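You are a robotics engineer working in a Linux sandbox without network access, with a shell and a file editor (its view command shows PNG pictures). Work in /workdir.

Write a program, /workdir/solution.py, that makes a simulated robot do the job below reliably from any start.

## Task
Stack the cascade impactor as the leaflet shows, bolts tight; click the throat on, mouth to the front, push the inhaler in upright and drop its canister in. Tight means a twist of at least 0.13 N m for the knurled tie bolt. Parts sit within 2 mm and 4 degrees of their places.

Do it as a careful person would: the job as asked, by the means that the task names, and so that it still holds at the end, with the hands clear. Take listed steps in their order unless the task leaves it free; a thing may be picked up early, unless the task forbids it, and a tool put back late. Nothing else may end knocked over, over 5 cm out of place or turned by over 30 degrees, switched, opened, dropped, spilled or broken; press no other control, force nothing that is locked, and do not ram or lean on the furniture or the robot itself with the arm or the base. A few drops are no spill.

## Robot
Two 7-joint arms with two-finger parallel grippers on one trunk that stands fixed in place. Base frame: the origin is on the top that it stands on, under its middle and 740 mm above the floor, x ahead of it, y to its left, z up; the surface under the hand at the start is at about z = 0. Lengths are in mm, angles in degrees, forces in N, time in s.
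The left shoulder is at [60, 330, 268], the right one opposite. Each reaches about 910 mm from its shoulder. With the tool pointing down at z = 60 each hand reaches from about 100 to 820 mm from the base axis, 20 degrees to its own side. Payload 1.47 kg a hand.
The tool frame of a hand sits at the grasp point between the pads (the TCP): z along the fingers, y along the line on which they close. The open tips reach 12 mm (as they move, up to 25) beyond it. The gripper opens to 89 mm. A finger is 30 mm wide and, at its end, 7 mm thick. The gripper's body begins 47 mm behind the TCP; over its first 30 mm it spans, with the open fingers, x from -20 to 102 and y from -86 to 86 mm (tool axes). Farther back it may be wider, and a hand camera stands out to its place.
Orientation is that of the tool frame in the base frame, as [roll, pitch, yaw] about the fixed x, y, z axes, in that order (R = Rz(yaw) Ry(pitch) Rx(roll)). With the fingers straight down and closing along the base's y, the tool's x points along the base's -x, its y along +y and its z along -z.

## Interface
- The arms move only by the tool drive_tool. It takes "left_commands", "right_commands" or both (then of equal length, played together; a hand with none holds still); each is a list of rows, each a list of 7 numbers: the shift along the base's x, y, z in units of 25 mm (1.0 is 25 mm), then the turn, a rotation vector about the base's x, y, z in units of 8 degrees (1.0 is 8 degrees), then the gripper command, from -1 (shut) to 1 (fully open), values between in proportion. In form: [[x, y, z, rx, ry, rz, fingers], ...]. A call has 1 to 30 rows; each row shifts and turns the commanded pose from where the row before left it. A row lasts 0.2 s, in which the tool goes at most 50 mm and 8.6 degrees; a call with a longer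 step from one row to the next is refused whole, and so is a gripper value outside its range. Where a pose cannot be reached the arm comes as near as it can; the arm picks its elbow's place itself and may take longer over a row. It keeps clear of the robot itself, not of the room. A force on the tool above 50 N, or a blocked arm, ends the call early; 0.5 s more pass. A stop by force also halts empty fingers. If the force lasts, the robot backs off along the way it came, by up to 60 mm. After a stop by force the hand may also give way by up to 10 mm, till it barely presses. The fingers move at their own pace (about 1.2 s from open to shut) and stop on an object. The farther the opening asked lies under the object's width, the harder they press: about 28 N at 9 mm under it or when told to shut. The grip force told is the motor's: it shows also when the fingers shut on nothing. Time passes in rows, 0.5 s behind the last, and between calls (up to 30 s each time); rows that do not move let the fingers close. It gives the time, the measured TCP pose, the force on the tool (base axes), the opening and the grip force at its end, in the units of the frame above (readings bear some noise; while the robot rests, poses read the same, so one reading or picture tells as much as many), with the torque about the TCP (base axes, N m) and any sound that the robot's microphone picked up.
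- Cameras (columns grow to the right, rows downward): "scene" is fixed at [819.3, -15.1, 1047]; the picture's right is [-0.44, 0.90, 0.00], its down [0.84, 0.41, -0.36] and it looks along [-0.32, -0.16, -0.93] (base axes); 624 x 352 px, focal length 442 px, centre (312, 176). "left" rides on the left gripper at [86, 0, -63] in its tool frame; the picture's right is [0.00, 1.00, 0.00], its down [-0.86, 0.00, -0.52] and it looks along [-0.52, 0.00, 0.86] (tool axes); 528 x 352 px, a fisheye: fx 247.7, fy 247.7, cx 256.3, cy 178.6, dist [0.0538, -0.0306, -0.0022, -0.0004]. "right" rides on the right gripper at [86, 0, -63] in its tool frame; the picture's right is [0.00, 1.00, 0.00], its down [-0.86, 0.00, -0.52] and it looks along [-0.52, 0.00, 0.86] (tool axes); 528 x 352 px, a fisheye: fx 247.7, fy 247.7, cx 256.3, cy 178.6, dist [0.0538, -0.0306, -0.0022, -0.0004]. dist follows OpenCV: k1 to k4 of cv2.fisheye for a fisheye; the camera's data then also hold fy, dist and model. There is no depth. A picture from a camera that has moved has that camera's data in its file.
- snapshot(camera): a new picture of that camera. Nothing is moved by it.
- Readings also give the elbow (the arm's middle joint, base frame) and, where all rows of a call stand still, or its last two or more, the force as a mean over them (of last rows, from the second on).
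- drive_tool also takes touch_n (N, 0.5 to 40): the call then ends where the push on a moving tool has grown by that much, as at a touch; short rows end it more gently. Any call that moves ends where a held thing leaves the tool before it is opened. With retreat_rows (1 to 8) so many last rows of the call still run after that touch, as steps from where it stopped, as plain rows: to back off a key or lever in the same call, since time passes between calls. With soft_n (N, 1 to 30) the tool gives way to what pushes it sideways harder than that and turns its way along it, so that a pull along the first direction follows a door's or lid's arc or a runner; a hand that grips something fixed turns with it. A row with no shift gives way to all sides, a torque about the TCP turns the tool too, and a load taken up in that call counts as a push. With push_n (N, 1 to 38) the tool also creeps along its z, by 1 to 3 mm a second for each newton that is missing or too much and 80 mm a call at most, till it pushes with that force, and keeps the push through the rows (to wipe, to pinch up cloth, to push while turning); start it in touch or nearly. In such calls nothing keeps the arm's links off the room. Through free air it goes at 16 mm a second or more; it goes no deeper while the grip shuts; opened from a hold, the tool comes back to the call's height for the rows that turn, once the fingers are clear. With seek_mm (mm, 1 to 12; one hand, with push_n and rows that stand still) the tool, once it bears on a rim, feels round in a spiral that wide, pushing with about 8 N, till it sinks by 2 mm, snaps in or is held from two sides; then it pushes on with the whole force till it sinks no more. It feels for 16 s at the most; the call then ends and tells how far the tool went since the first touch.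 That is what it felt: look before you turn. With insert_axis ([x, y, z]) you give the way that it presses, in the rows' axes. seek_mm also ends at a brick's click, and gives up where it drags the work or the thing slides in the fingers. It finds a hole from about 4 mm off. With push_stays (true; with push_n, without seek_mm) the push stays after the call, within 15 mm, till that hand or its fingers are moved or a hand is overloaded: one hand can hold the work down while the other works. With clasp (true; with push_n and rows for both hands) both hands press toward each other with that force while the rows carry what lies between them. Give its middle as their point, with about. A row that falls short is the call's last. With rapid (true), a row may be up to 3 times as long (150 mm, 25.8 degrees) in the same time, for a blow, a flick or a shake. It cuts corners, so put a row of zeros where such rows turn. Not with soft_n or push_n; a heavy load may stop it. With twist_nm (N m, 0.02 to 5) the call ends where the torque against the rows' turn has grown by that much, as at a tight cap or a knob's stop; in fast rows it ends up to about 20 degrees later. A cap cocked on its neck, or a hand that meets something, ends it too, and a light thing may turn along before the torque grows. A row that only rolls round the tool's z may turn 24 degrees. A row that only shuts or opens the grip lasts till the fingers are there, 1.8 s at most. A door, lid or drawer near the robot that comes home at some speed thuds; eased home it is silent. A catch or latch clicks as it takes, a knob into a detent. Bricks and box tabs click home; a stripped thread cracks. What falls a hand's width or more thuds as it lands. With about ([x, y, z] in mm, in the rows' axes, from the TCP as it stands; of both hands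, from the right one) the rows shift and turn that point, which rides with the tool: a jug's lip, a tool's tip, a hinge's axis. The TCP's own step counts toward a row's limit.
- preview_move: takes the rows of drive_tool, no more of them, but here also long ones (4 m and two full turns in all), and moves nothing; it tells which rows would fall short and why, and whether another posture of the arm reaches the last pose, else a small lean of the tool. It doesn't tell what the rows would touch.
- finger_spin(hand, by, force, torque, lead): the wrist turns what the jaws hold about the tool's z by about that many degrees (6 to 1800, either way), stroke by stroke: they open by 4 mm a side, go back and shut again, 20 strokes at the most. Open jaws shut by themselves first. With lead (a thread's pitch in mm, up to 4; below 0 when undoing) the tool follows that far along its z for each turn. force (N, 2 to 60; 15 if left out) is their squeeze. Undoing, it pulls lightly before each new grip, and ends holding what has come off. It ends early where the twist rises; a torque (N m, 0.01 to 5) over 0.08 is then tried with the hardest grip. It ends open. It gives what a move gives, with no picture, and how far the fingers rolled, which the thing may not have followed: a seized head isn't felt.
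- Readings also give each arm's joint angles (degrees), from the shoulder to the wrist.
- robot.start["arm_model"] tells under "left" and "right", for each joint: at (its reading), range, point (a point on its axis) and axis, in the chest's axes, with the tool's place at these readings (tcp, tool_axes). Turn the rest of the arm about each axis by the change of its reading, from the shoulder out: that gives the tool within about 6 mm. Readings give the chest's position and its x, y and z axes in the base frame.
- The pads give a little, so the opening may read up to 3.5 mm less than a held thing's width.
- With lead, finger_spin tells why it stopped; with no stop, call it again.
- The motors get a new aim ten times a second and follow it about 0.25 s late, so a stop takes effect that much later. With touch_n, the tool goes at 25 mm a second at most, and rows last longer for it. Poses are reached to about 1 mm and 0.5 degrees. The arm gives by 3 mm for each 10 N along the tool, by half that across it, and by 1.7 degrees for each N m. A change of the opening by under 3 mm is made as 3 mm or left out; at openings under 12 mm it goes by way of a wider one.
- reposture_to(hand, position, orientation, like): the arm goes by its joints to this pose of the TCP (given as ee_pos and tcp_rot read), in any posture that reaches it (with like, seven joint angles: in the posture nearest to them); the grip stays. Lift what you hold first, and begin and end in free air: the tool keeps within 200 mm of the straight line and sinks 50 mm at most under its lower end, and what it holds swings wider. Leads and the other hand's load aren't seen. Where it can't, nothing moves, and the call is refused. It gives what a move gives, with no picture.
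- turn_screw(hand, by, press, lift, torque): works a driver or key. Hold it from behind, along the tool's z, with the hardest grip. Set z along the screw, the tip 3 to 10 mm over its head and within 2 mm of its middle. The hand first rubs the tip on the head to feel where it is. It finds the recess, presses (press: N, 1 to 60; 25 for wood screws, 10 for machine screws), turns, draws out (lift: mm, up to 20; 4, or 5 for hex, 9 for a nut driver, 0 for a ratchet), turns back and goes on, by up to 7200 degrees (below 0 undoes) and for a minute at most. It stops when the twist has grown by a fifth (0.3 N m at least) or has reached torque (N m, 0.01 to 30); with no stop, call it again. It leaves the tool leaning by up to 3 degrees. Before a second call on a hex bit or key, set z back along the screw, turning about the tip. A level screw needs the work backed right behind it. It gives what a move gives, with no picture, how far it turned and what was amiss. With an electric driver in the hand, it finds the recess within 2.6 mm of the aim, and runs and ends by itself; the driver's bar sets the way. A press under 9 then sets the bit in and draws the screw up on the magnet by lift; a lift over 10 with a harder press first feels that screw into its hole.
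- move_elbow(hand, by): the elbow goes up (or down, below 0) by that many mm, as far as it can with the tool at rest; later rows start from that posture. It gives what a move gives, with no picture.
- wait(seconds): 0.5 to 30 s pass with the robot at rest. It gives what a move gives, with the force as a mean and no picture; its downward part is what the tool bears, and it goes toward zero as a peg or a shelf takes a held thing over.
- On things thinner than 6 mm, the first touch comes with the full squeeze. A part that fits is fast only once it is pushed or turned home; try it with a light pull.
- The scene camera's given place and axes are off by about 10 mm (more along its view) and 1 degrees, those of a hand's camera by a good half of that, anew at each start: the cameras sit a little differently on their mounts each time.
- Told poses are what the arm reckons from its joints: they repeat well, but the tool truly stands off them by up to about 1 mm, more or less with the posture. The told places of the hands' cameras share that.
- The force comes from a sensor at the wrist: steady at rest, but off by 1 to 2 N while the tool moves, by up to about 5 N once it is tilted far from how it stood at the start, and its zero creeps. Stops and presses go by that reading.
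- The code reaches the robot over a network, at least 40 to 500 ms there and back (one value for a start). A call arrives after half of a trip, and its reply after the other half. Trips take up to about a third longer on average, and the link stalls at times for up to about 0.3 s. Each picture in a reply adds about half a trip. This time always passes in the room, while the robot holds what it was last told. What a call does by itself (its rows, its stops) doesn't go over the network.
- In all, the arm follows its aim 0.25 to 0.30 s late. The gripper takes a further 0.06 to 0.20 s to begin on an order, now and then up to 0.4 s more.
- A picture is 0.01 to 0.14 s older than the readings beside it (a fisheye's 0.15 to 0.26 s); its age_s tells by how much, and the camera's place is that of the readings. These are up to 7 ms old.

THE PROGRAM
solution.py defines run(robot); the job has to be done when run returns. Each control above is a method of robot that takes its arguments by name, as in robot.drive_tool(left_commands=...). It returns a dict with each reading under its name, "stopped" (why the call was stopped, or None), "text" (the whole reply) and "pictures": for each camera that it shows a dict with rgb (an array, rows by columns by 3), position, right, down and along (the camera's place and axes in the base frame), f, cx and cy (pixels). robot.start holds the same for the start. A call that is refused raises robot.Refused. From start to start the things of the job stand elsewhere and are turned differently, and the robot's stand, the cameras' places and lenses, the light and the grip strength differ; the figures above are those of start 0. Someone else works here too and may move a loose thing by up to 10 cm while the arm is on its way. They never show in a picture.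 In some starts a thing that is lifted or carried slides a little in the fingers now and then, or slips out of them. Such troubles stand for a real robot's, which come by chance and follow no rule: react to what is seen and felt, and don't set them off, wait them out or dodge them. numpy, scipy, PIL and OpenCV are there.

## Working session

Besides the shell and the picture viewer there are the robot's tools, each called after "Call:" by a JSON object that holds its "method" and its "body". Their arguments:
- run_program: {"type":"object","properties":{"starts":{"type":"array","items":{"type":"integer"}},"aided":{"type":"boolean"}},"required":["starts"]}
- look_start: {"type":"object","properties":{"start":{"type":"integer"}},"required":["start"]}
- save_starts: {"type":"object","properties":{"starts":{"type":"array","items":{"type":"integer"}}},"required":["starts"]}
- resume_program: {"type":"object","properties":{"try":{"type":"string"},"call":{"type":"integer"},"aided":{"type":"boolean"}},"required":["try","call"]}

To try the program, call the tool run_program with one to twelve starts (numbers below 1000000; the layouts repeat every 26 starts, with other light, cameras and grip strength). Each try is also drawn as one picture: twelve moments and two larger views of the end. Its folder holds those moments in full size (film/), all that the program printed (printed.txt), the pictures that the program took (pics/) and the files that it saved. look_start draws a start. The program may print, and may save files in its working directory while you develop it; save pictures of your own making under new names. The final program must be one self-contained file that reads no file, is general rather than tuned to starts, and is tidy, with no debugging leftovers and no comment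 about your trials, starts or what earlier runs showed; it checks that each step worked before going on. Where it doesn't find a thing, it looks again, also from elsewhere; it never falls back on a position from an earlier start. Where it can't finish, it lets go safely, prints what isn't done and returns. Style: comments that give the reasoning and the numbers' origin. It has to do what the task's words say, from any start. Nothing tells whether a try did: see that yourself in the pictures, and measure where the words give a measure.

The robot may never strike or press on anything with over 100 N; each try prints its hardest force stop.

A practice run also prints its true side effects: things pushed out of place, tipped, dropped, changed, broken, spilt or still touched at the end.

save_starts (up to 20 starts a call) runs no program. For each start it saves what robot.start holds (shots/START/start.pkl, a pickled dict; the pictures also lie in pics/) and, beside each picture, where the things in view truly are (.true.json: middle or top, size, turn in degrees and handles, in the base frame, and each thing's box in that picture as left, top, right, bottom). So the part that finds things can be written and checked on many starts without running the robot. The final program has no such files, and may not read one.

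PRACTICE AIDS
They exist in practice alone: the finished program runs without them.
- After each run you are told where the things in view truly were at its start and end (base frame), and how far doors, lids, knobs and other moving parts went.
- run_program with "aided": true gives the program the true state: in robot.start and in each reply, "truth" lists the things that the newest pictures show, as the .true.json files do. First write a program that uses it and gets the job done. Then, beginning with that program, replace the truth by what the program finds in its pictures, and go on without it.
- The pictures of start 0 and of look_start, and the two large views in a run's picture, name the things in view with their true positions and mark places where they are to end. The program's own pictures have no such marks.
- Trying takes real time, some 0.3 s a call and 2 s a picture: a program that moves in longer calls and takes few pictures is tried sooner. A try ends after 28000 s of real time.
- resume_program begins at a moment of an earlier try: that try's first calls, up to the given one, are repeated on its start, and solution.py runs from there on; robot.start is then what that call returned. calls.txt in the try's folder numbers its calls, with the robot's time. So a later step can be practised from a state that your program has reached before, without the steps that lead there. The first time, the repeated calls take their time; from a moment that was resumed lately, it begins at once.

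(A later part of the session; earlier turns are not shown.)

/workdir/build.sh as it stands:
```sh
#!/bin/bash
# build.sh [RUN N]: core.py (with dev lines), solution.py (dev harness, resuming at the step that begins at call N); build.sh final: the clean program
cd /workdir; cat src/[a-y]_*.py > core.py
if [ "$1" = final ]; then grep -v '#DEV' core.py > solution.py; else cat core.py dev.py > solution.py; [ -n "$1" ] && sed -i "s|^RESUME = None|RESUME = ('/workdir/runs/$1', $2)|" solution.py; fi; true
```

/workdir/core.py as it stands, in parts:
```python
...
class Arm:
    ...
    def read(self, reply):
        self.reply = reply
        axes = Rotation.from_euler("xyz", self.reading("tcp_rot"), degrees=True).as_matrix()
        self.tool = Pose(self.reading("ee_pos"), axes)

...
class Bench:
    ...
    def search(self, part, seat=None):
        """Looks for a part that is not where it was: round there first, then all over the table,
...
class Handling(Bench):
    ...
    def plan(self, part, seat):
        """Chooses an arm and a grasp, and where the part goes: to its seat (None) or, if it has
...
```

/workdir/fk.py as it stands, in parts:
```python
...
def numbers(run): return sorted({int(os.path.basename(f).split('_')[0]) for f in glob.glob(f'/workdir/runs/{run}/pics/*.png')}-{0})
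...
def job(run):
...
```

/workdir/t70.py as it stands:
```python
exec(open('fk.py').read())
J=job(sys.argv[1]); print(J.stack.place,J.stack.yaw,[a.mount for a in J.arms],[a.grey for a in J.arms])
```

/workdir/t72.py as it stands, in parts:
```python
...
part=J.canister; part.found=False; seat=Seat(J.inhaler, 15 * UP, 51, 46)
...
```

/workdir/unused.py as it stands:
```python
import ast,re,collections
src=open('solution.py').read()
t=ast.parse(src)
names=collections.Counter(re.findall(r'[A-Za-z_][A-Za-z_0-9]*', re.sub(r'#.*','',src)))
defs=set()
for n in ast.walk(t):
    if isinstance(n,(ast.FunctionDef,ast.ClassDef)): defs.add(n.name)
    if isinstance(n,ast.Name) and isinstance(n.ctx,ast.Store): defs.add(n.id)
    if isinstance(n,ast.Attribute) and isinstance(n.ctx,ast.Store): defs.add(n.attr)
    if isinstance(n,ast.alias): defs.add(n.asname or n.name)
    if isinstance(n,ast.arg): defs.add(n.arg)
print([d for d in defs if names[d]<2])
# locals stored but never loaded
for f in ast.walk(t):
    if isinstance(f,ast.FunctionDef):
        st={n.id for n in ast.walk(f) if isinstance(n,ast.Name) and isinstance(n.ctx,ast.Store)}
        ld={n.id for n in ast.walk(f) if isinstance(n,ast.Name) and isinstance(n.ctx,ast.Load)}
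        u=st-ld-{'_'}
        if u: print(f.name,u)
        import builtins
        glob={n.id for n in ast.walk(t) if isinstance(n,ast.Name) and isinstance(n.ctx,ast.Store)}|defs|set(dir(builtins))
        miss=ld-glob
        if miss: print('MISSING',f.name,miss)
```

```bash
cd /workdir && cat fk.py | head -60; cat replay.py | head -60; nproc; (V=1 timeout 280 python3 t70.py 053_start1044 > /tmp/r1.txt 2>&1 &) ; (V=1 timeout 280 python3 t70.py 053_start1051 > /tmp/r2.txt 2>&1 &); sleep 1; cat t71.py t72.py t73.py
```

```text
# offline replay of surveys and searches from the pictures of a final run
exec(open('/workdir/dv.py').read())
import os,glob,pickle,copy
class FR:
    Refused=ValueError
def trace(*a):
    if os.environ.get('V'): print(*[("%.2f"%x if isinstance(x,float) else x) for x in a])
def pic(run,n):
    f=[f for f in glob.glob(f'/workdir/runs/{run}/pics/{n:03d}_*.png')][0]
    j=json.load(open(f[:-4]+'.json')); j['rgb']=cv2.imread(f)[:,:,::-1].copy(); j['side']=f[:-4].split('_')[-1]; return j
def numbers(run): return sorted({int(os.path.basename(f).split('_')[0]) for f in glob.glob(f'/workdir/runs/{run}/pics/*.png')}-{0})
def view_of(J,run,n,opening=FULL_OPENING):
    p=pic(run,n); arm=J.arms[p['side']=='right']
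    v=View(p,arm.mount); v.tool=camera_pose(p)@arm.camera.inverse; v.mask_gripper(v.tool,opening); v.n=n; v.side=p['side']; v.arm=arm
    return v
def job(run):
    r=FR(); r.start=pickle.load(open(f'/workdir/shots/{run.split("start")[1]}/start.pkl','rb'))
    J=Job(r); J.queue=numbers(run)
    def look_around(arm,middle,z,rolls):
        vs=[view_of(J,run,J.queue.pop(0)) for _ in rolls]
        trace('  look',[v.n for v in vs],arm.side,np.round(middle),z,'was',vs[0].side,np.mean([v.tool.place for v in vs],0).round())
        return vs
    J.look_around=look_around; J.park=lambda arm:None
    f=f'/tmp/surv_{run}.pkl'
    if os.path.exists(f): set_state(J,pickle.load(open(f,'rb')))
    else:
        J.survey(); pickle.dump(get_state(J),open(f,'wb'))
    return J
def report(J,part,area,C,k=5):
    for c in C[:k]:
        b=borne_out(area.views,c,J.screens(c)); cols=[]
        for patch in part.kind.patches:
            points,seen=patch.points.edges[:,:3],[]
            for view in area.views:
                seen.extend(area.colours(view,c,patch.points,J.screens(c)))
            if len(seen)>4:
                q=np.percentile(seen,20,axis=0); h=colorsys.rgb_to_hsv(*q); cols.append('%s(%d %.2f %.2f)'%(colour_name(q),h[0]*360,h[1],h[2]))
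            else: cols.append('-')
        if part.kind is FILTER_KIND: cols.append('top %.2f under %.2f'%(area.brightness(c,FILTER.top,J.screens(c)),area.brightness(c,0,J.screens(c))))
        print('    ',c.middle.round(1),'tilt',round(c.tilt),'dir',round(bearing(c.axes[:,2])),b.sum(),len(b),area.bears_out(c,part.kind,J.screens(c)),*cols)
# replay.py RUN [N]: the present code on a run's log, from the step that begins at call N
exec(open('dv.py').read())
n=int(sys.argv[2]) if len(sys.argv)>2 else 0; DEV['out']=None
if n: resume_from(f'runs/{sys.argv[1]}',n)
REC=Recorder(None,load_log(f'runs/{sys.argv[1]}/log.pkl'),None,n)
try: _run(REC)
except EndOfLog: print('end',REC.n)
2
exec(open('fk.py').read())
run='053_start1044'; J=job(run); part=J.filter; part.found=False
ims=[]
for ns,mid in [((80,82,86),(596,201)),((113,115,117),(360,8)),((157,159,162),(570,190)),((190,192,194),(360,8))]:
    vs=[view_of(J,run,n) for n in ns]; mid=np.mean([v.tool.place for v in vs],0)
    area=Area(vs[0].arm,vs,at_height(mid,0),30,1)
    C=J.candidates(part,area,None,0.5); print(ns,mid.round()); report(J,part,area,C,6)
    for v in vs:
        if C: ims.append(draw(v,C[:1],260/(2.6*part.shape.radius*v.focal[0]/length(C[0].middle-v.eye)),crop=(C[0].middle,260,260)))
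cv2.imwrite('v/a.png',vt.grid(ims,6))
exec(open('fk.py').read())
run='053_start1051'; J=job(run)
def finish(J):
    J.stack.shape=stack_shape(6)
    J.cone.put(J.stack@upright(CONE_LEVEL*UP)); J.throat.put(J.stack@upright(THROAT_LEVEL*UP))
    for b,s in zip(J.bolts,(-1,1)): b.put(J.stack@upright([0,s*POST_Y,BOLT_DOWN]))
    J.inhaler.put(J.inhaler_seat().rest())
    J.fittings=[J.cone,*J.bolts,J.throat,J.inhaler]; J.loose=[J.canister]
finish(J)
part=J.canister; part.found=False; seat=Seat(J.inhaler, 15 * UP, 51, 46)
if __name__=='__main__':
  ims=[]
  for ns,mid,r,cell in [((892,894,896),None,200,2),((898,900,902),(328,-33,20),20,1)]:
    vs=[view_of(J,run,n) for n in ns]; mid=np.mean([v.tool.place for v in vs],0) if mid is None else np.array(mid,float)
    area=Area(vs[0].arm,vs,at_height(mid,0),r,cell)
    C=J.candidates(part,area,seat,0.3); print(ns,mid.round()); report(J,part,area,C,6)
    for v in vs:
        if C: ims.append(draw(v,C[:1],400/(3.6*part.shape.radius*v.focal[0]/length(C[0].middle-v.eye)),J.screens(C[0]),crop=(C[0].middle,400,400)))
  cv2.imwrite('v/a.png',vt.grid(ims,3))
exec(open('t72.py').read().split("if __name__")[0])
vs=[view_of(J,run,n) for n in (898,900,902)]
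area=Area(vs[0].arm,vs,np.array([328,-33,0.]),20,1)
C=J.candidates(part,area,seat,0.62); report(J,part,area,C,6)
c=[c for c in C if area.bears_out(c,part.kind,J.screens(c))][0]
os.environ['V']='1'
J.adopt(part,c,area); t=time.time()
arm,grasp,goal=J.plan(part,seat); print(time.time()-t, arm.side, (part@grasp).place, (part@grasp).yaw, goal and (goal.place,goal.tilt))
```

```bash
cd /workdir && for i in $(seq 1 56); do if pgrep -f t70.py >/dev/null; then sleep 5; else break; fi; done; tail -n 30 /tmp/r1.txt | cut -c1-160; tail -n 4 /tmp/r2.txt | cut -c1-200
```

```text
  look [14, 18] left [544. -98.   0.] 180 was left [544. -98. 180.]
  look [20, 23] left [544. -98.   0.] 95 was left [544. -98.  95.]
calibrated left [ 1.07 -1.55 -7.42 -0.08  0.53 -0.16] [0.76 0.75 0.76 0.76 0.76 0.76 0.76] [528.45 -94.46   0.  ] 1.15
   then [ 1.   -1.59 -7.44 -0.1   0.55 -0.16] [528.59 -94.33   0.  ] [528.37 -94.5    0.  ]
leaflet [ 360. -362.    0.] -3.00 [ 344. -354.    0.] 0.00 0.92
  look [28, 31, 33] right [ 548. -342.    0.] 265 was right [ 550. -342.  265.]
  look [37, 41] right [528. -94.   0.] 180 was right [528. -95. 180.]
  look [43, 46] right [528. -94.   0.] 95 was right [528. -95.  95.]
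calibrated right [ 0.93 -1.46 -4.77 -0.46 -0.03  0.38] [0.87 0.87 0.87 0.87 0.87 0.87 0.87] [527.5  -94.54   0.  ] 0.95
   then [ 1.07 -2.36 -5.14 -0.69 -0.06  0.33] [527.49 -94.57   0.  ] [527.58 -94.69   0.  ]
leaflet [ 344. -354.    0.] 0.00 [ 344. -354.    0.] 0.00 0.92
located purple stage [ 453.27 -433.78    8.  ] 0.00 0.79 0.88
located blue stage [ 540.49 -428.29    8.  ] 0.00 0.79 0.88
located green stage [ 447.85 -347.63    8.  ] 0.00 0.79 0.85
located yellow stage [ 529.56 -256.6     8.  ] 0.00 0.80 0.85
located orange stage [ 442.64 -261.98    8.  ] 0.00 0.81 0.90
located red stage [ 535.02 -342.5     8.  ] 0.00 0.82 0.87
located cone [443.78  72.38   8.  ] 10.23 0.64 0.69
located throat [409.78 165.13   8.  ] 10.13 0.70 0.80
located inhaler [550.31  68.83   8.  ] 9.40 0.66 0.81
located bolt [398.01 226.81   8.  ] 0.00 0.71 0.76
located bolt [457.26 237.57   8.  ] 0.00 0.60 0.86
located canister [528.87 163.78   8.  ] 0.00 0.91 0.86
located filter [595.93 202.55   8.  ] 0.00 0.94 0.85
located cup [ 627.14 -421.98    8.  ] 0.00 0.85 0.82
located cup [620.91  68.86   8.  ] 0.00 0.85 0.62
located cup [608.48 135.08   8.  ] 0.00 0.84 0.63
located cup [ 621.94 -337.08    8.  ] 0.00 0.83 0.83
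located cup [ 616.7  -252.15    8.  ] 0.00 0.82 0.80
[527.5  -94.54   0.  ] 0.9470408134367432 [array([ 1.  , -1.59, -7.44, -0.1 ,  0.55, -0.16]), array([ 1.07, -2.36, -5.14, -0.69, -0.06,  0.33])] [array([57.38, 
located cup [ 601.89 -237.91    8.  ] 0.00 0.83 0.83
located cup [338.6   56.49   8.  ] 0.00 0.82 0.79
located cup [291.16 105.5    8.  ] 0.00 0.80 0.73
[386.42 -96.21   0.  ] 59.087860661224 [array([-0.4 , -5.37,  2.83, -0.56,  0.18, -0.33]), array([0.57, 6.66, 0.36, 0.3 , 0.5 , 0.27])] [array([44.6 , 43.94, 37.62], dtype=float32), array([54.89, 53.4
```

```bash
cd /workdir && cat > t82.py <<'E'
exec(open('t72.py').read().split("if __name__")[0])
os.environ['V']='1'
J.queue=[892,894,896,898,900,902]
t=time.time(); J.search(part,seat); print(time.time()-t, part.found, part.middle, part.tilt)
arm,grasp,goal=J.plan(part,seat); print(time.time()-t, arm.side, (part@grasp).place, goal and (goal.place,goal.tilt))
E
timeout 250 python3 t82.py 2>&1 | tail -n 25 | cut -c1-200 &
cat > t83.py <<'E'
exec(open('fk.py').read())
run='053_start1044'; J=job(run); part=J.filter; part.found=False
os.environ['V']='1'
N=numbers(run); print([n for n in N if 60<n<125])
i=N.index(80); J.queue=N[i-3:i+3]
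t=time.time(); J.search(part,None); print(time.time()-t, part.found, part.middle, part.tilt)
E
timeout 250 python3 t83.py 2>&1 | tail -n 25 | cut -c1-200; wait
```

```text
   candidate [604.12 193.03  15.92] tilt 25 yaw -128 0.61 7.92 -4.78
   candidate [605.05 194.32  12.16] tilt 172 yaw -152 0.75 4.16 -3.85
   candidate [604.8  194.33  12.08] tilt 168 yaw 108 0.72 4.08 -5.09
   candidate [604.49 194.35  12.66] tilt 176 yaw 8 0.85 4.66 -2.18
   candidate [605.11 195.43  15.38] tilt 30 yaw 76 0.66 7.38 -6.44
   candidate [605.61 193.22  16.44] tilt 26 yaw -94 0.60 8.44 -4.43
   candidate [605.3  194.49  12.64] tilt 175 yaw -170 0.75 4.64 -2.44
   candidate [604.63 194.54  12.57] tilt 175 yaw -21 0.82 4.57 -2.40
   candidate [603.7  193.6   15.43] tilt 29 yaw -176 0.60 7.43 -6.05
   candidate [605.21 195.35  14.75] tilt 175 yaw 68 0.74 6.75 -0.14
   candidate [605.19 194.57  12.53] tilt 175 yaw -139 0.82 4.53 -2.54
   candidate [604.86 193.79  13.38] tilt 2 yaw -77 0.66 5.38 -0.71
   candidate [606.07 193.95  14.86] tilt 175 yaw -24 0.78 6.86 -0.28
   candidate [606.13 194.14  14.81] tilt 175 yaw -13 0.77 6.81 -0.35
   candidate [605.04 194.15  14.32] tilt 3 yaw -40 0.72 6.32 -0.11
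   candidate [605.13 195.45  14.85] tilt 175 yaw 73 0.76 6.85 -0.07
   candidate [604.9  194.1   14.37] tilt 3 yaw 9 0.75 6.37 -0.09
   candidate [605.96 194.36  14.76] tilt 31 yaw 19 0.61 6.76 -7.20
   candidate [604.97 194.1   14.34] tilt 3 yaw -177 0.71 6.34 -0.14
   candidate [604.46 195.4   15.08] tilt 175 yaw 111 0.76 7.08 0.04
   candidate [603.8  194.21  14.81] tilt 176 yaw -167 0.79 6.81 -0.01
   candidate [606.04 193.78  15.48] tilt 30 yaw -36 0.64 7.48 -6.21
   candidate [605.25 194.93  14.26] tilt 35 yaw 77 0.60 6.26 -8.59
found filter [604.64 194.28  13.5 ] 0.00 9.35
29.590662002563477 True [604.64 194.28  13.5 ] 8.537736462515939e-07
   candidate [328.7  -33.54  20.93] tilt 105 yaw -47 0.71 20.93 -154.51
   candidate [335.14 -33.22  35.66] tilt 150 yaw 174 0.68 35.66 6.38
   candidate [330.21 -34.78  15.01] tilt 81 yaw 132 0.70 15.01 -161.01
   candidate [328.14 -32.4    5.33] tilt 93 yaw -44 0.66 5.33 -167.44
   candidate [332.71 -31.29  22.54] tilt 19 yaw 16 0.66 22.54 -18.80
   candidate [321.91 -49.08  13.16] tilt 53 yaw 69 0.58 13.16 -24.86
   candidate [112.17  20.03  40.42] tilt 170 yaw -1 0.74 15.42 -13.27
   candidate [322.53 -27.31  14.72] tilt 126 yaw 135 0.66 14.72 -18.70
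   candidate [333.18 -31.78  18.93] tilt 25 yaw 175 0.64 18.93 -23.29
   candidate [321.81 -26.28  11.24] tilt 108 yaw 134 0.57 11.24 -16.42
   candidate [325.05 -30.64  31.67] tilt 167 yaw -42 0.60 31.67 -7.85
  look [898, 900, 902] right [329. -34.  21.] 131.75 was right [330. -33. 213.]
   candidate [328.73 -33.12  20.66] tilt 66 yaw -48 0.82 20.66 -142.22
   candidate [328.36 -32.83  20.85] tilt 63 yaw -47 0.79 20.85 -140.21
   candidate [329.4  -33.73  21.01] tilt 117 yaw 132 0.79 21.01 -139.11
   candidate [329.37 -33.69  20.79] tilt 117 yaw 132 0.79 20.79 -139.42
   candidate [328.74 -33.19  20.61] tilt 66 yaw -47 0.82 20.61 -142.44
   candidate [329.45 -31.83  12.43] tilt 83 yaw -43 0.70 12.43 -155.71
   candidate [329.73 -32.15  12.33] tilt 103 yaw 132 0.64 12.33 -154.15
   candidate [330.36 -33.01  12.17] tilt 75 yaw 139 0.62 12.17 -162.85
   candidate [329.09 -29.77  30.95] tilt 142 yaw 149 0.58 30.95 -0.49
found canister [328.73 -33.17  20.33] 66.02 -227.93
30.520296096801758 True [328.73 -33.17  20.33] 66.02312429265277
plan canister right toll 5 take 14 goal 151 total 165 lean -24 -0 roll 85 79 22.70 [ 540.  -202.9   19.7] tilt 66 90
32.017335176467896 right [328.62 -33.05  40.14] (array([ 540. , -202.9,   19.7]), 90.00000000000001)
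```

```bash
cd /workdir && ./build.sh final && python3 -m py_compile solution.py && python3 unused.py; awk 'length>100' solution.py; grep -n "DEV\|trace(" solution.py; wc -l solution.py; cp solution.py /tmp/final_b.py; rm -rf /tmp/src_056; cp -r src /tmp/src_056
```

```text
['__matmul__', '__add__']
cuboid {'roundings'}
MISSING run {'trouble'}
MISSING take {'blocked'}
2080 solution.py
```

Call:
{"method": "run_program", "body": {"starts": [1045,1047,1048,1049,1050,1052,1053,1055]}}

```text
start 1045: the program ran to its end; ended at 1162 s after 647 calls; force stops 0; side effects: none; picture: runs/056_start1045/film.png
truly, at the start (base frame, mm): impactor base middle [536.0, -112.0, 26.0], turned 91.0 degrees; black filter cassette middle [619.0, 182.0, 14.0], turned 92.0 degrees; purple impactor stage middle [442.0, -439.0, 19.0], turned 92.0 degrees; collection cup middle [622.0, 114.0, 14.0], turned 92.0 degrees; blue impactor stage middle [529.0, -436.0, 19.0], turned 92.0 degrees; collection cup middle [624.0, 46.0, 14.0], turned 92.0 degrees; green impactor stage middle [439.0, -353.0, 19.0], turned 92.0 degrees; collection cup middle [610.0, -262.0, 14.0], turned 92.0 degrees; yellow impactor stage middle [523.0, -264.0, 19.0], turned 92.0 degrees; collection cup middle [613.0, -347.0, 14.0], turned 92.0 degrees; orange impactor stage middle [436.0, -267.0, 19.0], turned 92.0 degrees; collection cup middle [616.0, -432.0, 14.0], turned 92.0 degrees; red impactor stage middle [526.0, -350.0, 19.0], turned 92.0 degrees; inlet cone middle [450.0, 76.0, 26.0], turned 92.0 degrees; test inhaler middle [547.0, 56.0, 36.0], turned 92.0 degrees; test canister middle [547.0, 153.0, 36.0], turned 92.0 degrees
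truly, at the end (base frame, mm): impactor base middle [536.0, -112.0, 26.0], turned 91.0 degrees; purple impactor stage middle [547.0, -113.0, 31.0], turned 168.0 degrees; blue impactor stage middle [546.0, -112.0, 49.0], turned 168.0 degrees; green impactor stage middle [546.0, -113.0, 67.0], turned 123.0 degrees; yellow impactor stage middle [546.0, -112.0, 85.0], turned 108.0 degrees; orange impactor stage middle [546.0, -111.0, 103.0], turned 108.0 degrees; red impactor stage middle [546.0, -111.0, 121.0], turned 123.0 degrees; inlet cone middle [546.0, -112.0, 145.0], turned 91.0 degrees; test inhaler middle [547.0, 56.0, 36.0], turned 92.0 degrees; test canister middle [547.0, 153.0, 36.0], turned 92.0 degrees; knurled tie bolt middle [546.0, -69.0, 103.0], turned -21.0 degrees; knurled tie bolt middle [548.0, -155.0, 103.0], turned -5.0 degrees; throat middle [440.0, 173.0, 36.0], turned 92.0 degrees; inlet board middle [526.0, 141.0, 33.0], turned 92.0 degrees; impactor leaflet middle [238.0, -287.0, 133.0], turned 85.0 degrees; stage board middle [523.0, -350.0, 4.0], turned 92.0 degrees
The bolts bear 0.26 and 0.23 N m.
Stopped: the left arm does not get to [ 545. -111.  223.].
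Not done: click the throat on; push the inhaler in; drop the canister in; set the inhaler home and straight; take the hands away

start 1047: the program ran to its end; ended at 1808 s after 858 calls; force stops 0; side effects: none; picture: runs/056_start1047/film.png
truly, at the start (base frame, mm): impactor base middle [493.0, -105.0, 26.0], turned 102.0 degrees; black filter cassette middle [628.0, 191.0, 14.0], turned 93.0 degrees; purple impactor stage middle [427.0, -427.0, 19.0], turned 85.0 degrees; collection cup middle [632.0, 123.0, 14.0], turned 93.0 degrees; blue impactor stage middle [513.0, -435.0, 19.0], turned 85.0 degrees; collection cup middle [635.0, 56.0, 14.0], turned 93.0 degrees; green impactor stage middle [434.0, -342.0, 19.0], turned 85.0 degrees; collection cup middle [615.0, -272.0, 14.0], turned 85.0 degrees; yellow impactor stage middle [528.0, -264.0, 19.0], turned 85.0 degrees; collection cup middle [607.0, -357.0, 14.0], turned 85.0 degrees; orange impactor stage middle [442.0, -256.0, 19.0], turned 85.0 degrees; collection cup middle [600.0, -442.0, 14.0], turned 85.0 degrees; red impactor stage middle [521.0, -349.0, 19.0], turned 85.0 degrees; inlet cone middle [461.0, 82.0, 26.0], turned 93.0 degrees; test inhaler middle [558.0, 65.0, 36.0], turned 93.0 degrees; test canister middle [557.0, 162.0, 36.0], turned 93.0 degrees
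truly, at the end (base frame, mm): impactor base middle [493.0, -105.0, 26.0], turned 102.0 degrees; purple impactor stage middle [503.0, -103.0, 31.0], turned 173.0 degrees; blue impactor stage middle [502.0, -103.0, 49.0], turned 170.0 degrees; green impactor stage middle [503.0, -103.0, 67.0], turned 112.0 degrees; yellow impactor stage middle [502.0, -103.0, 85.0], turned 95.0 degrees; orange impactor stage middle [502.0, -103.0, 103.0], turned 96.0 degrees; red impactor stage middle [502.0, -103.0, 121.0], turned 111.0 degrees; inlet cone middle [502.0, -103.0, 145.0], turned 102.0 degrees; test inhaler middle [545.0, -94.0, 199.0], turned 100.0 degrees; test canister middle [554.0, -92.0, 213.0], turned 180.0 degrees; knurled tie bolt middle [495.0, -61.0, 103.0], turned -28.0 degrees; knurled tie bolt middle [512.0, -145.0, 103.0], turned 12.0 degrees; throat middle [513.0, -101.0, 176.0], turned 102.0 degrees; impactor leaflet middle [238.0, -369.0, 133.0], turned 88.0 degrees; stage board middle [518.0, -349.0, 4.0], turned 85.0 degrees; inlet board middle [535.0, 148.0, 33.0], turned 93.0 degrees
The blue stage has slipped out of the fingers.
The cup has slipped out of the fingers.
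The bolts bear 0.22 and 0.21 N m.
The impactor is assembled.

start 1048: the program ran to its end; ended at 1517 s after 714 calls; force stops 0; side effects: none; picture: runs/056_start1048/film.png
truly, at the start (base frame, mm): impactor base middle [512.0, -120.0, 26.0], turned 101.0 degrees; black filter cassette middle [607.0, 183.0, 14.0], turned 90.0 degrees; purple impactor stage middle [446.0, -426.0, 19.0], turned 90.0 degrees; collection cup middle [606.0, 115.0, 14.0], turned 90.0 degrees; blue impactor stage middle [533.0, -426.0, 19.0], turned 90.0 degrees; collection cup middle [606.0, 47.0, 14.0], turned 90.0 degrees; green impactor stage middle [446.0, -340.0, 19.0], turned 90.0 degrees; collection cup middle [620.0, -255.0, 14.0], turned 90.0 degrees; yellow impactor stage middle [533.0, -254.0, 19.0], turned 90.0 degrees; collection cup middle [620.0, -340.0, 14.0], turned 90.0 degrees; orange impactor stage middle [446.0, -254.0, 19.0], turned 90.0 degrees; collection cup middle [620.0, -425.0, 14.0], turned 90.0 degrees; red impactor stage middle [533.0, -340.0, 19.0], turned 90.0 degrees; inlet cone middle [433.0, 84.0, 26.0], turned 90.0 degrees; test inhaler middle [529.0, 60.0, 36.0], turned 90.0 degrees; test canister middle [534.0, 157.0, 36.0], turned 90.0 degrees
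truly, at the end (base frame, mm): impactor base middle [511.0, -120.0, 26.0], turned 100.0 degrees; purple impactor stage middle [522.0, -118.0, 31.0], turned 175.0 degrees; blue impactor stage middle [522.0, -119.0, 49.0], turned 174.0 degrees; green impactor stage middle [521.0, -119.0, 67.0], turned 115.0 degrees; yellow impactor stage middle [520.0, -119.0, 85.0], turned 100.0 degrees; orange impactor stage middle [520.0, -119.0, 103.0], turned 100.0 degrees; red impactor stage middle [521.0, -119.0, 121.0], turned 114.0 degrees; inlet cone middle [521.0, -118.0, 145.0], turned 100.0 degrees; test inhaler middle [564.0, -111.0, 199.0], turned 101.0 degrees; test canister middle [573.0, -109.0, 213.0], turned 54.0 degrees; knurled tie bolt middle [515.0, -76.0, 103.0], turned -70.0 degrees; knurled tie bolt middle [529.0, -161.0, 103.0], turned -6.0 degrees; throat middle [531.0, -117.0, 175.0], turned 100.0 degrees; impactor leaflet middle [253.0, -368.0, 133.0], turned 85.0 degrees; stage board middle [530.0, -340.0, 4.0], turned 90.0 degrees; inlet board middle [511.0, 145.0, 33.0], turned 90.0 degrees
The bolts bear 0.18 and 0.28 N m.
The impactor is assembled.

start 1049: the program ran to its end; ended at 1356 s after 795 calls; force stops 0; side effects: none; picture: runs/056_start1049/film.png
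truly, at the start (base frame, mm): impactor base middle [525.0, -78.0, 26.0], turned 93.0 degrees; black filter cassette middle [623.0, 189.0, 14.0], turned 92.0 degrees; purple impactor stage middle [433.0, -429.0, 19.0], turned 91.0 degrees; collection cup middle [625.0, 121.0, 14.0], turned 92.0 degrees; blue impactor stage middle [520.0, -428.0, 19.0], turned 91.0 degrees; collection cup middle [628.0, 53.0, 14.0], turned 92.0 degrees; green impactor stage middle [431.0, -343.0, 19.0], turned 91.0 degrees; collection cup middle [604.0, -255.0, 14.0], turned 91.0 degrees; yellow impactor stage middle [517.0, -256.0, 19.0], turned 91.0 degrees; collection cup middle [605.0, -340.0, 14.0], turned 91.0 degrees; orange impactor stage middle [430.0, -257.0, 19.0], turned 91.0 degrees; collection cup middle [606.0, -425.0, 14.0], turned 91.0 degrees; red impactor stage middle [518.0, -342.0, 19.0], turned 91.0 degrees; inlet cone middle [454.0, 82.0, 26.0], turned 92.0 degrees; test inhaler middle [551.0, 63.0, 36.0], turned 92.0 degrees; test canister middle [551.0, 160.0, 36.0], turned 92.0 degrees
truly, at the end (base frame, mm): impactor base middle [524.0, -79.0, 26.0], turned 92.0 degrees; purple impactor stage middle [534.0, -78.0, 31.0], turned 168.0 degrees; blue impactor stage middle [533.0, -78.0, 49.0], turned 168.0 degrees; green impactor stage middle [533.0, -77.0, 67.0], turned 123.0 degrees; yellow impactor stage middle [533.0, -77.0, 85.0], turned 108.0 degrees; orange impactor stage middle [533.0, -78.0, 103.0], turned 107.0 degrees; red impactor stage middle [534.0, -78.0, 121.0], turned 123.0 degrees; inlet cone middle [535.0, -78.0, 145.0], turned 93.0 degrees; test inhaler middle [578.0, -76.0, 198.0], turned 92.0 degrees; test canister middle [587.0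, -75.0, 213.0], turned 122.0 degrees; knurled tie bolt middle [533.0, -35.0, 103.0], turned -15.0 degrees; knurled tie bolt middle [536.0, -121.0, 103.0], turned -50.0 degrees; throat middle [545.0, -77.0, 175.0], turned 92.0 degrees; impactor leaflet middle [258.0, -311.0, 133.0], turned 91.0 degrees; stage board middle [515.0, -342.0, 4.0], turned 91.0 degrees; inlet board middle [529.0, 147.0, 33.0], turned 92.0 degrees
The bolts bear 0.23 and 0.25 N m.
The impactor is assembled.

start 1050: the program ran to its end; ended at 1512 s after 804 calls; force stops 0; side effects: none; picture: runs/056_start1050/film.png
truly, at the start (base frame, mm): impactor base middle [535.0, -101.0, 26.0], turned 80.0 degrees; black filter cassette middle [625.0, 183.0, 14.0], turned 90.0 degrees; purple impactor stage middle [446.0, -426.0, 19.0], turned 90.0 degrees; collection cup middle [625.0, 115.0, 14.0], turned 90.0 degrees; blue impactor stage middle [533.0, -426.0, 19.0], turned 90.0 degrees; collection cup middle [625.0, 47.0, 14.0], turned 90.0 degrees; green impactor stage middle [446.0, -340.0, 19.0], turned 90.0 degrees; collection cup middle [620.0, -255.0, 14.0], turned 90.0 degrees; yellow impactor stage middle [533.0, -254.0, 19.0], turned 90.0 degrees; collection cup middle [620.0, -340.0, 14.0], turned 90.0 degrees; orange impactor stage middle [446.0, -254.0, 19.0], turned 90.0 degrees; collection cup middle [620.0, -425.0, 14.0], turned 90.0 degrees; red impactor stage middle [533.0, -340.0, 19.0], turned 90.0 degrees; inlet cone middle [452.0, 83.0, 26.0], turned 90.0 degrees; test inhaler middle [548.0, 60.0, 36.0], turned 90.0 degrees; test canister middle [552.0, 157.0, 36.0], turned 90.0 degrees
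truly, at the end (base frame, mm): impactor base middle [535.0, -101.0, 26.0], turned 80.0 degrees; purple impactor stage middle [546.0, -103.0, 31.0], turned 154.0 degrees; blue impactor stage middle [546.0, -103.0, 49.0], turned 154.0 degrees; green impactor stage middle [546.0, -102.0, 67.0], turned 109.0 degrees; yellow impactor stage middle [545.0, -102.0, 85.0], turned 94.0 degrees; orange impactor stage middle [545.0, -102.0, 103.0], turned 105.0 degrees; red impactor stage middle [545.0, -102.0, 121.0], turned 112.0 degrees; inlet cone middle [545.0, -103.0, 145.0], turned 80.0 degrees; test inhaler middle [588.0, -110.0, 199.0], turned 80.0 degrees; test canister middle [597.0, -111.0, 213.0], turned 33.0 degrees; knurled tie bolt middle [553.0, -61.0, 103.0], turned 1.0 degrees; knurled tie bolt middle [538.0, -145.0, 103.0], turned -33.0 degrees; throat middle [555.0, -104.0, 176.0], turned 80.0 degrees; impactor leaflet middle [263.0, -301.0, 133.0], turned 91.0 degrees; stage board middle [530.0, -340.0, 4.0], turned 90.0 degrees; inlet board middle [530.0, 145.0, 33.0], turned 90.0 degrees
The bolts bear 0.18 and 0.20 N m.
The canister has slipped out of the fingers.
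The impactor is assembled.

start 1052: the program ran to its end; ended at 1436 s after 831 calls; force stops 0; side effects: none; picture: runs/056_start1052/film.png
truly, at the start (base frame, mm): impactor base middle [501.0, -99.0, 26.0], turned 108.0 degrees; black filter cassette middle [620.0, 184.0, 14.0], turned 86.0 degrees; purple impactor stage middle [450.0, -432.0, 19.0], turned 89.0 degrees; collection cup middle [616.0, 116.0, 14.0], turned 86.0 degrees; blue impactor stage middle [537.0, -433.0, 19.0], turned 89.0 degrees; collection cup middle [611.0, 48.0, 14.0], turned 86.0 degrees; green impactor stage middle [451.0, -346.0, 19.0], turned 89.0 degrees; collection cup middle [626.0, -263.0, 14.0], turned 89.0 degrees; yellow impactor stage middle [539.0, -261.0, 19.0], turned 89.0 degrees; collection cup middle [625.0, -348.0, 14.0], turned 89.0 degrees; orange impactor stage middle [452.0, -260.0, 19.0], turned 89.0 degrees; collection cup middle [624.0, -433.0, 14.0], turned 89.0 degrees; red impactor stage middle [538.0, -347.0, 19.0], turned 89.0 degrees; inlet cone middle [441.0, 95.0, 26.0], turned 86.0 degrees; test inhaler middle [536.0, 66.0, 36.0], turned 86.0 degrees; test canister middle [545.0, 162.0, 36.0], turned 86.0 degrees
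truly, at the end (base frame, mm): impactor base middle [502.0, -98.0, 26.0], turned 109.0 degrees; purple impactor stage middle [512.0, -94.0, 31.0], turned -177.0 degrees; blue impactor stage middle [512.0, -93.0, 49.0], turned -177.0 degrees; green impactor stage middle [512.0, -93.0, 67.0], turned 124.0 degrees; yellow impactor stage middle [512.0, -93.0, 85.0], turned 108.0 degrees; orange impactor stage middle [513.0, -94.0, 103.0], turned 106.0 degrees; red impactor stage middle [512.0, -94.0, 121.0], turned 121.0 degrees; inlet cone middle [512.0, -94.0, 145.0], turned 109.0 degrees; test inhaler middle [553.0, -79.0, 199.0], turned 112.0 degrees; test canister middle [547.0, 163.0, 36.0], turned 87.0 degrees; knurled tie bolt middle [499.0, -54.0, 103.0], turned -22.0 degrees; knurled tie bolt middle [526.0, -135.0, 103.0], turned -8.0 degrees; throat middle [522.0, -91.0, 175.0], turned 109.0 degrees; inlet board middle [523.0, 152.0, 33.0], turned 86.0 degrees; impactor leaflet middle [246.0, -300.0, 133.0], turned 96.0 degrees; stage board middle [535.0, -347.0, 4.0], turned 89.0 degrees
The bolts bear 0.20 and 0.19 N m.
Stopped: the canister does not go home.
Not done: drop the canister in; set the inhaler home and straight; take the hands away

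start 1053: the program ran to its end; ended at 1773 s after 916 calls; force stops 0; side effects: none; picture: runs/056_start1053/film.png
truly, at the start (base frame, mm): impactor base middle [536.0, -55.0, 26.0], turned 58.0 degrees; black filter cassette middle [596.0, 241.0, 14.0], turned 91.0 degrees; purple impactor stage middle [463.0, -392.0, 19.0], turned 97.0 degrees; collection cup middle [598.0, 173.0, 14.0], turned 91.0 degrees; blue impactor stage middle [549.0, -381.0, 19.0], turned 97.0 degrees; collection cup middle [599.0, 105.0, 14.0], turned 91.0 degrees; green impactor stage middle [452.0, -306.0, 19.0], turned 97.0 degrees; collection cup middle [615.0, -200.0, 14.0], turned 97.0 degrees; yellow impactor stage middle [528.0, -210.0, 19.0], turned 97.0 degrees; collection cup middle [625.0, -285.0, 14.0], turned 97.0 degrees; orange impactor stage middle [442.0, -221.0, 19.0], turned 97.0 degrees; collection cup middle [636.0, -369.0, 14.0], turned 97.0 degrees; red impactor stage middle [539.0, -295.0, 19.0], turned 97.0 degrees; inlet cone middle [426.0, 137.0, 26.0], turned 91.0 degrees; test inhaler middle [522.0, 117.0, 36.0], turned 91.0 degrees; test canister middle [524.0, 214.0, 36.0], turned 91.0 degrees
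truly, at the end (base frame, mm): impactor base middle [537.0, -55.0, 26.0], turned 58.0 degrees; purple impactor stage middle [545.0, -60.0, 31.0], turned 141.0 degrees; blue impactor stage middle [545.0, -60.0, 49.0], turned 126.0 degrees; green impactor stage middle [546.0, -59.0, 67.0], turned 124.0 degrees; yellow impactor stage middle [546.0, -60.0, 85.0], turned 109.0 degrees; orange impactor stage middle [545.0, -60.0, 103.0], turned 110.0 degrees; red impactor stage middle [545.0, -60.0, 121.0], turned 125.0 degrees; inlet cone middle [545.0, -60.0, 145.0], turned 58.0 degrees; test inhaler middle [583.0, -83.0, 199.0], turned 57.0 degrees; test canister middle [590.0, -88.0, 214.0], turned -176.0 degrees; knurled tie bolt middle [569.0, -24.0, 103.0], turned -77.0 degrees; knurled tie bolt middle [523.0, -97.0, 103.0], turned -97.0 degrees; throat middle [554.0, -65.0, 175.0], turned 58.0 degrees; impactor leaflet middle [251.0, -312.0, 133.0], turned 94.0 degrees; stage board middle [536.0, -296.0, 4.0], turned 97.0 degrees; inlet board middle [502.0, 201.0, 33.0], turned 91.0 degrees
The bolts bear 0.20 and 0.18 N m.
The impactor is assembled.

start 1055: the program ran to its end; ended at 1371 s after 801 calls; force stops 0; side effects: none; picture: runs/056_start1055/film.png
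truly, at the start (base frame, mm): impactor base middle [522.0, -76.0, 26.0], turned 97.0 degrees; black filter cassette middle [625.0, 183.0, 14.0], turned 90.0 degrees; purple impactor stage middle [452.0, -432.0, 19.0], turned 103.0 degrees; collection cup middle [625.0, 115.0, 14.0], turned 90.0 degrees; blue impactor stage middle [537.0, -412.0, 19.0], turned 103.0 degrees; collection cup middle [625.0, 47.0, 14.0], turned 90.0 degrees; green impactor stage middle [433.0, -348.0, 19.0], turned 103.0 degrees; collection cup middle [584.0, -226.0, 14.0], turned 103.0 degrees; yellow impactor stage middle [499.0, -245.0, 19.0], turned 103.0 degrees; collection cup middle [603.0, -309.0, 14.0], turned 103.0 degrees; orange impactor stage middle [414.0, -264.0, 19.0], turned 103.0 degrees; collection cup middle [622.0, -392.0, 14.0], turned 103.0 degrees; red impactor stage middle [518.0, -329.0, 19.0], turned 103.0 degrees; inlet cone middle [452.0, 83.0, 26.0], turned 90.0 degrees; test inhaler middle [548.0, 60.0, 36.0], turned 90.0 degrees; test canister middle [552.0, 157.0, 36.0], turned 90.0 degrees
truly, at the end (base frame, mm): impactor base middle [524.0, -75.0, 26.0], turned 97.0 degrees; purple impactor stage middle [534.0, -74.0, 31.0], turned -175.0 degrees; blue impactor stage middle [534.0, -72.0, 49.0], turned -175.0 degrees; yellow impactor stage middle [533.0, -73.0, 85.0], turned 110.0 degrees; orange impactor stage middle [534.0, -73.0, 103.0], turned 109.0 degrees; red impactor stage middle [534.0, -73.0, 121.0], turned 125.0 degrees; inlet cone middle [534.0, -74.0, 145.0], turned 97.0 degrees; test inhaler middle [577.0, -68.0, 199.0], turned 97.0 degrees; test canister middle [585.0, -67.0, 214.0], turned 171.0 degrees; knurled tie bolt middle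 [529.0, -31.0, 103.0], turned -5.0 degrees; knurled tie bolt middle [540.0, -117.0, 103.0], turned -102.0 degrees; throat middle [544.0, -72.0, 175.0], turned 97.0 degrees; impactor leaflet middle [234.0, -335.0, 133.0], turned 90.0 degrees; stage board middle [515.0, -329.0, 4.0], turned 103.0 degrees; inlet board middle [530.0, 145.0, 33.0], turned 90.0 degrees
The bolts bear 0.19 and 0.25 N m.
The impactor is assembled.
```

```bash
cd /workdir && tail -n 32 runs/056_start1045/calls.txt | cut -c1-260; echo; wc -l runs/056_start1052/calls.txt; tail -n 130 runs/056_start1052/calls.txt | cut -c1-150
```

```text
616 1106.2 s drive_tool
617 1107.5 s drive_tool
618 1108.9 s drive_tool
619 1110.2 s drive_tool
620 1114.4 s drive_tool
621 1119.1 s drive_tool
622 1120.0 s drive_tool
623 1120.7 s snapshot
624 1121.7 s drive_tool
625 1122.4 s snapshot
626 1123.4 s drive_tool
627 1124.3 s drive_tool
628 1125.2 s drive_tool
629 1127.3 s drive_tool
630 1128.6 s drive_tool
631 1129.4 s snapshot
632 1130.8 s drive_tool
633 1136.1 s drive_tool
634 1137.2 s move_elbow
635 1138.7 s drive_tool
636 1139.7 s move_elbow
637 1141.0 s drive_tool
638 1142.0 s move_elbow
639 1147.5 s drive_tool
640 1149.4 s move_elbow
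641 1152.5 s drive_tool
642 1153.8 s drive_tool
643 1155.2 s drive_tool
644 1156.3 s drive_tool
645 1157.9 s drive_tool
646 1159.9 s drive_tool
647 1161.4 s drive_tool

831 runs/056_start1052/calls.txt
702 1240.4 s snapshot
703 1242.2 s drive_tool
704 1243.2 s drive_tool
705 1247.0 s drive_tool
706 1248.0 s drive_tool
707 1248.9 s drive_tool
708 1249.8 s drive_tool
709 1251.8 s drive_tool
710 1253.1 s drive_tool
711 1255.0 s drive_tool
712 1258.2 s drive_tool
713 1262.9 s drive_tool
714 1263.6 s snapshot
715 1268.5 s drive_tool
716 1269.2 s snapshot
717 1270.2 s drive_tool
718 1271.1 s drive_tool
719 1272.0 s drive_tool
720 1273.4 s drive_tool
721 1274.7 s drive_tool
722 1275.3 s snapshot
723 1276.4 s drive_tool
724 1277.5 s drive_tool
725 1278.3 s drive_tool
726 1280.2 s drive_tool
727 1281.5 s drive_tool
728 1282.2 s snapshot
729 1284.1 s drive_tool
730 1288.8 s drive_tool
731 1292.9 s drive_tool
732 1293.6 s snapshot
733 1295.6 s drive_tool
734 1299.5 s drive_tool
735 1300.4 s drive_tool
736 1301.3 s drive_tool
737 1303.4 s drive_tool
738 1304.5 s drive_tool
739 1306.4 s drive_tool
740 1310.6 s drive_tool
741 1315.1 s drive_tool
742 1315.8 s snapshot
743 1320.4 s drive_tool
744 1321.1 s snapshot
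745 1323.0 s drive_tool
746 1328.2 s drive_tool
747 1329.2 s move_elbow
748 1329.9 s snapshot
749 1331.1 s drive_tool
750 1331.8 s snapshot
751 1332.8 s drive_tool
752 1333.7 s drive_tool
753 1335.2 s drive_tool
754 1336.7 s drive_tool
755 1337.4 s snapshot
756 1338.6 s drive_tool
757 1344.8 s drive_tool
758 1345.5 s snapshot
759 1346.6 s drive_tool
760 1347.5 s drive_tool
761 1348.1 s snapshot
762 1349.2 s drive_tool
763 1349.8 s snapshot
764 1351.7 s drive_tool
765 1353.4 s drive_tool
766 1354.3 s drive_tool
767 1356.5 s drive_tool
768 1357.8 s drive_tool
769 1358.9 s drive_tool
770 1359.6 s snapshot
771 1360.7 s drive_tool
772 1361.6 s drive_tool
773 1363.8 s drive_tool
774 1365.1 s drive_tool
775 1366.2 s drive_tool
776 1366.9 s snapshot
777 1368.0 s drive_tool
778 1368.9 s drive_tool
779 1369.6 s snapshot
780 1370.7 s drive_tool
781 1371.6 s drive_tool
782 1372.5 s drive_tool
783 1375.0 s drive_tool
784 1376.3 s drive_tool
785 1377.0 s snapshot
786 1378.0 s drive_tool
787 1379.0 s drive_tool
788 1379.9 s drive_tool
789 1380.5 s snapshot
790 1381.6 s drive_tool
791 1382.5 s drive_tool
792 1384.5 s drive_tool
793 1385.8 s drive_tool
794 1386.9 s drive_tool
795 1387.6 s snapshot
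796 1389.0 s drive_tool
797 1389.9 s drive_tool
798 1390.8 s drive_tool
799 1391.5 s snapshot
800 1392.6 s drive_tool
801 1393.5 s drive_tool
802 1394.4 s drive_tool
803 1397.1 s drive_tool
804 1398.4 s drive_tool
805 1399.1 s snapshot
806 1400.1 s drive_tool
807 1400.8 s snapshot
808 1402.0 s drive_tool
809 1402.9 s drive_tool
810 1404.7 s drive_tool
811 1406.0 s drive_tool
812 1407.1 s drive_tool
813 1407.8 s snapshot
814 1409.0 s drive_tool
815 1409.9 s drive_tool
816 1410.6 s snapshot
817 1411.6 s drive_tool
818 1412.5 s drive_tool
819 1413.4 s drive_tool
820 1415.8 s drive_tool
821 1417.1 s drive_tool
822 1418.2 s drive_tool
823 1424.5 s drive_tool
824 1425.5 s move_elbow
825 1428.0 s drive_tool
826 1429.3 s drive_tool
827 1430.6 s drive_tool
828 1431.7 s drive_tool
829 1433.2 s drive_tool
830 1434.9 s drive_tool
831 1436.4 s drive_tool
```

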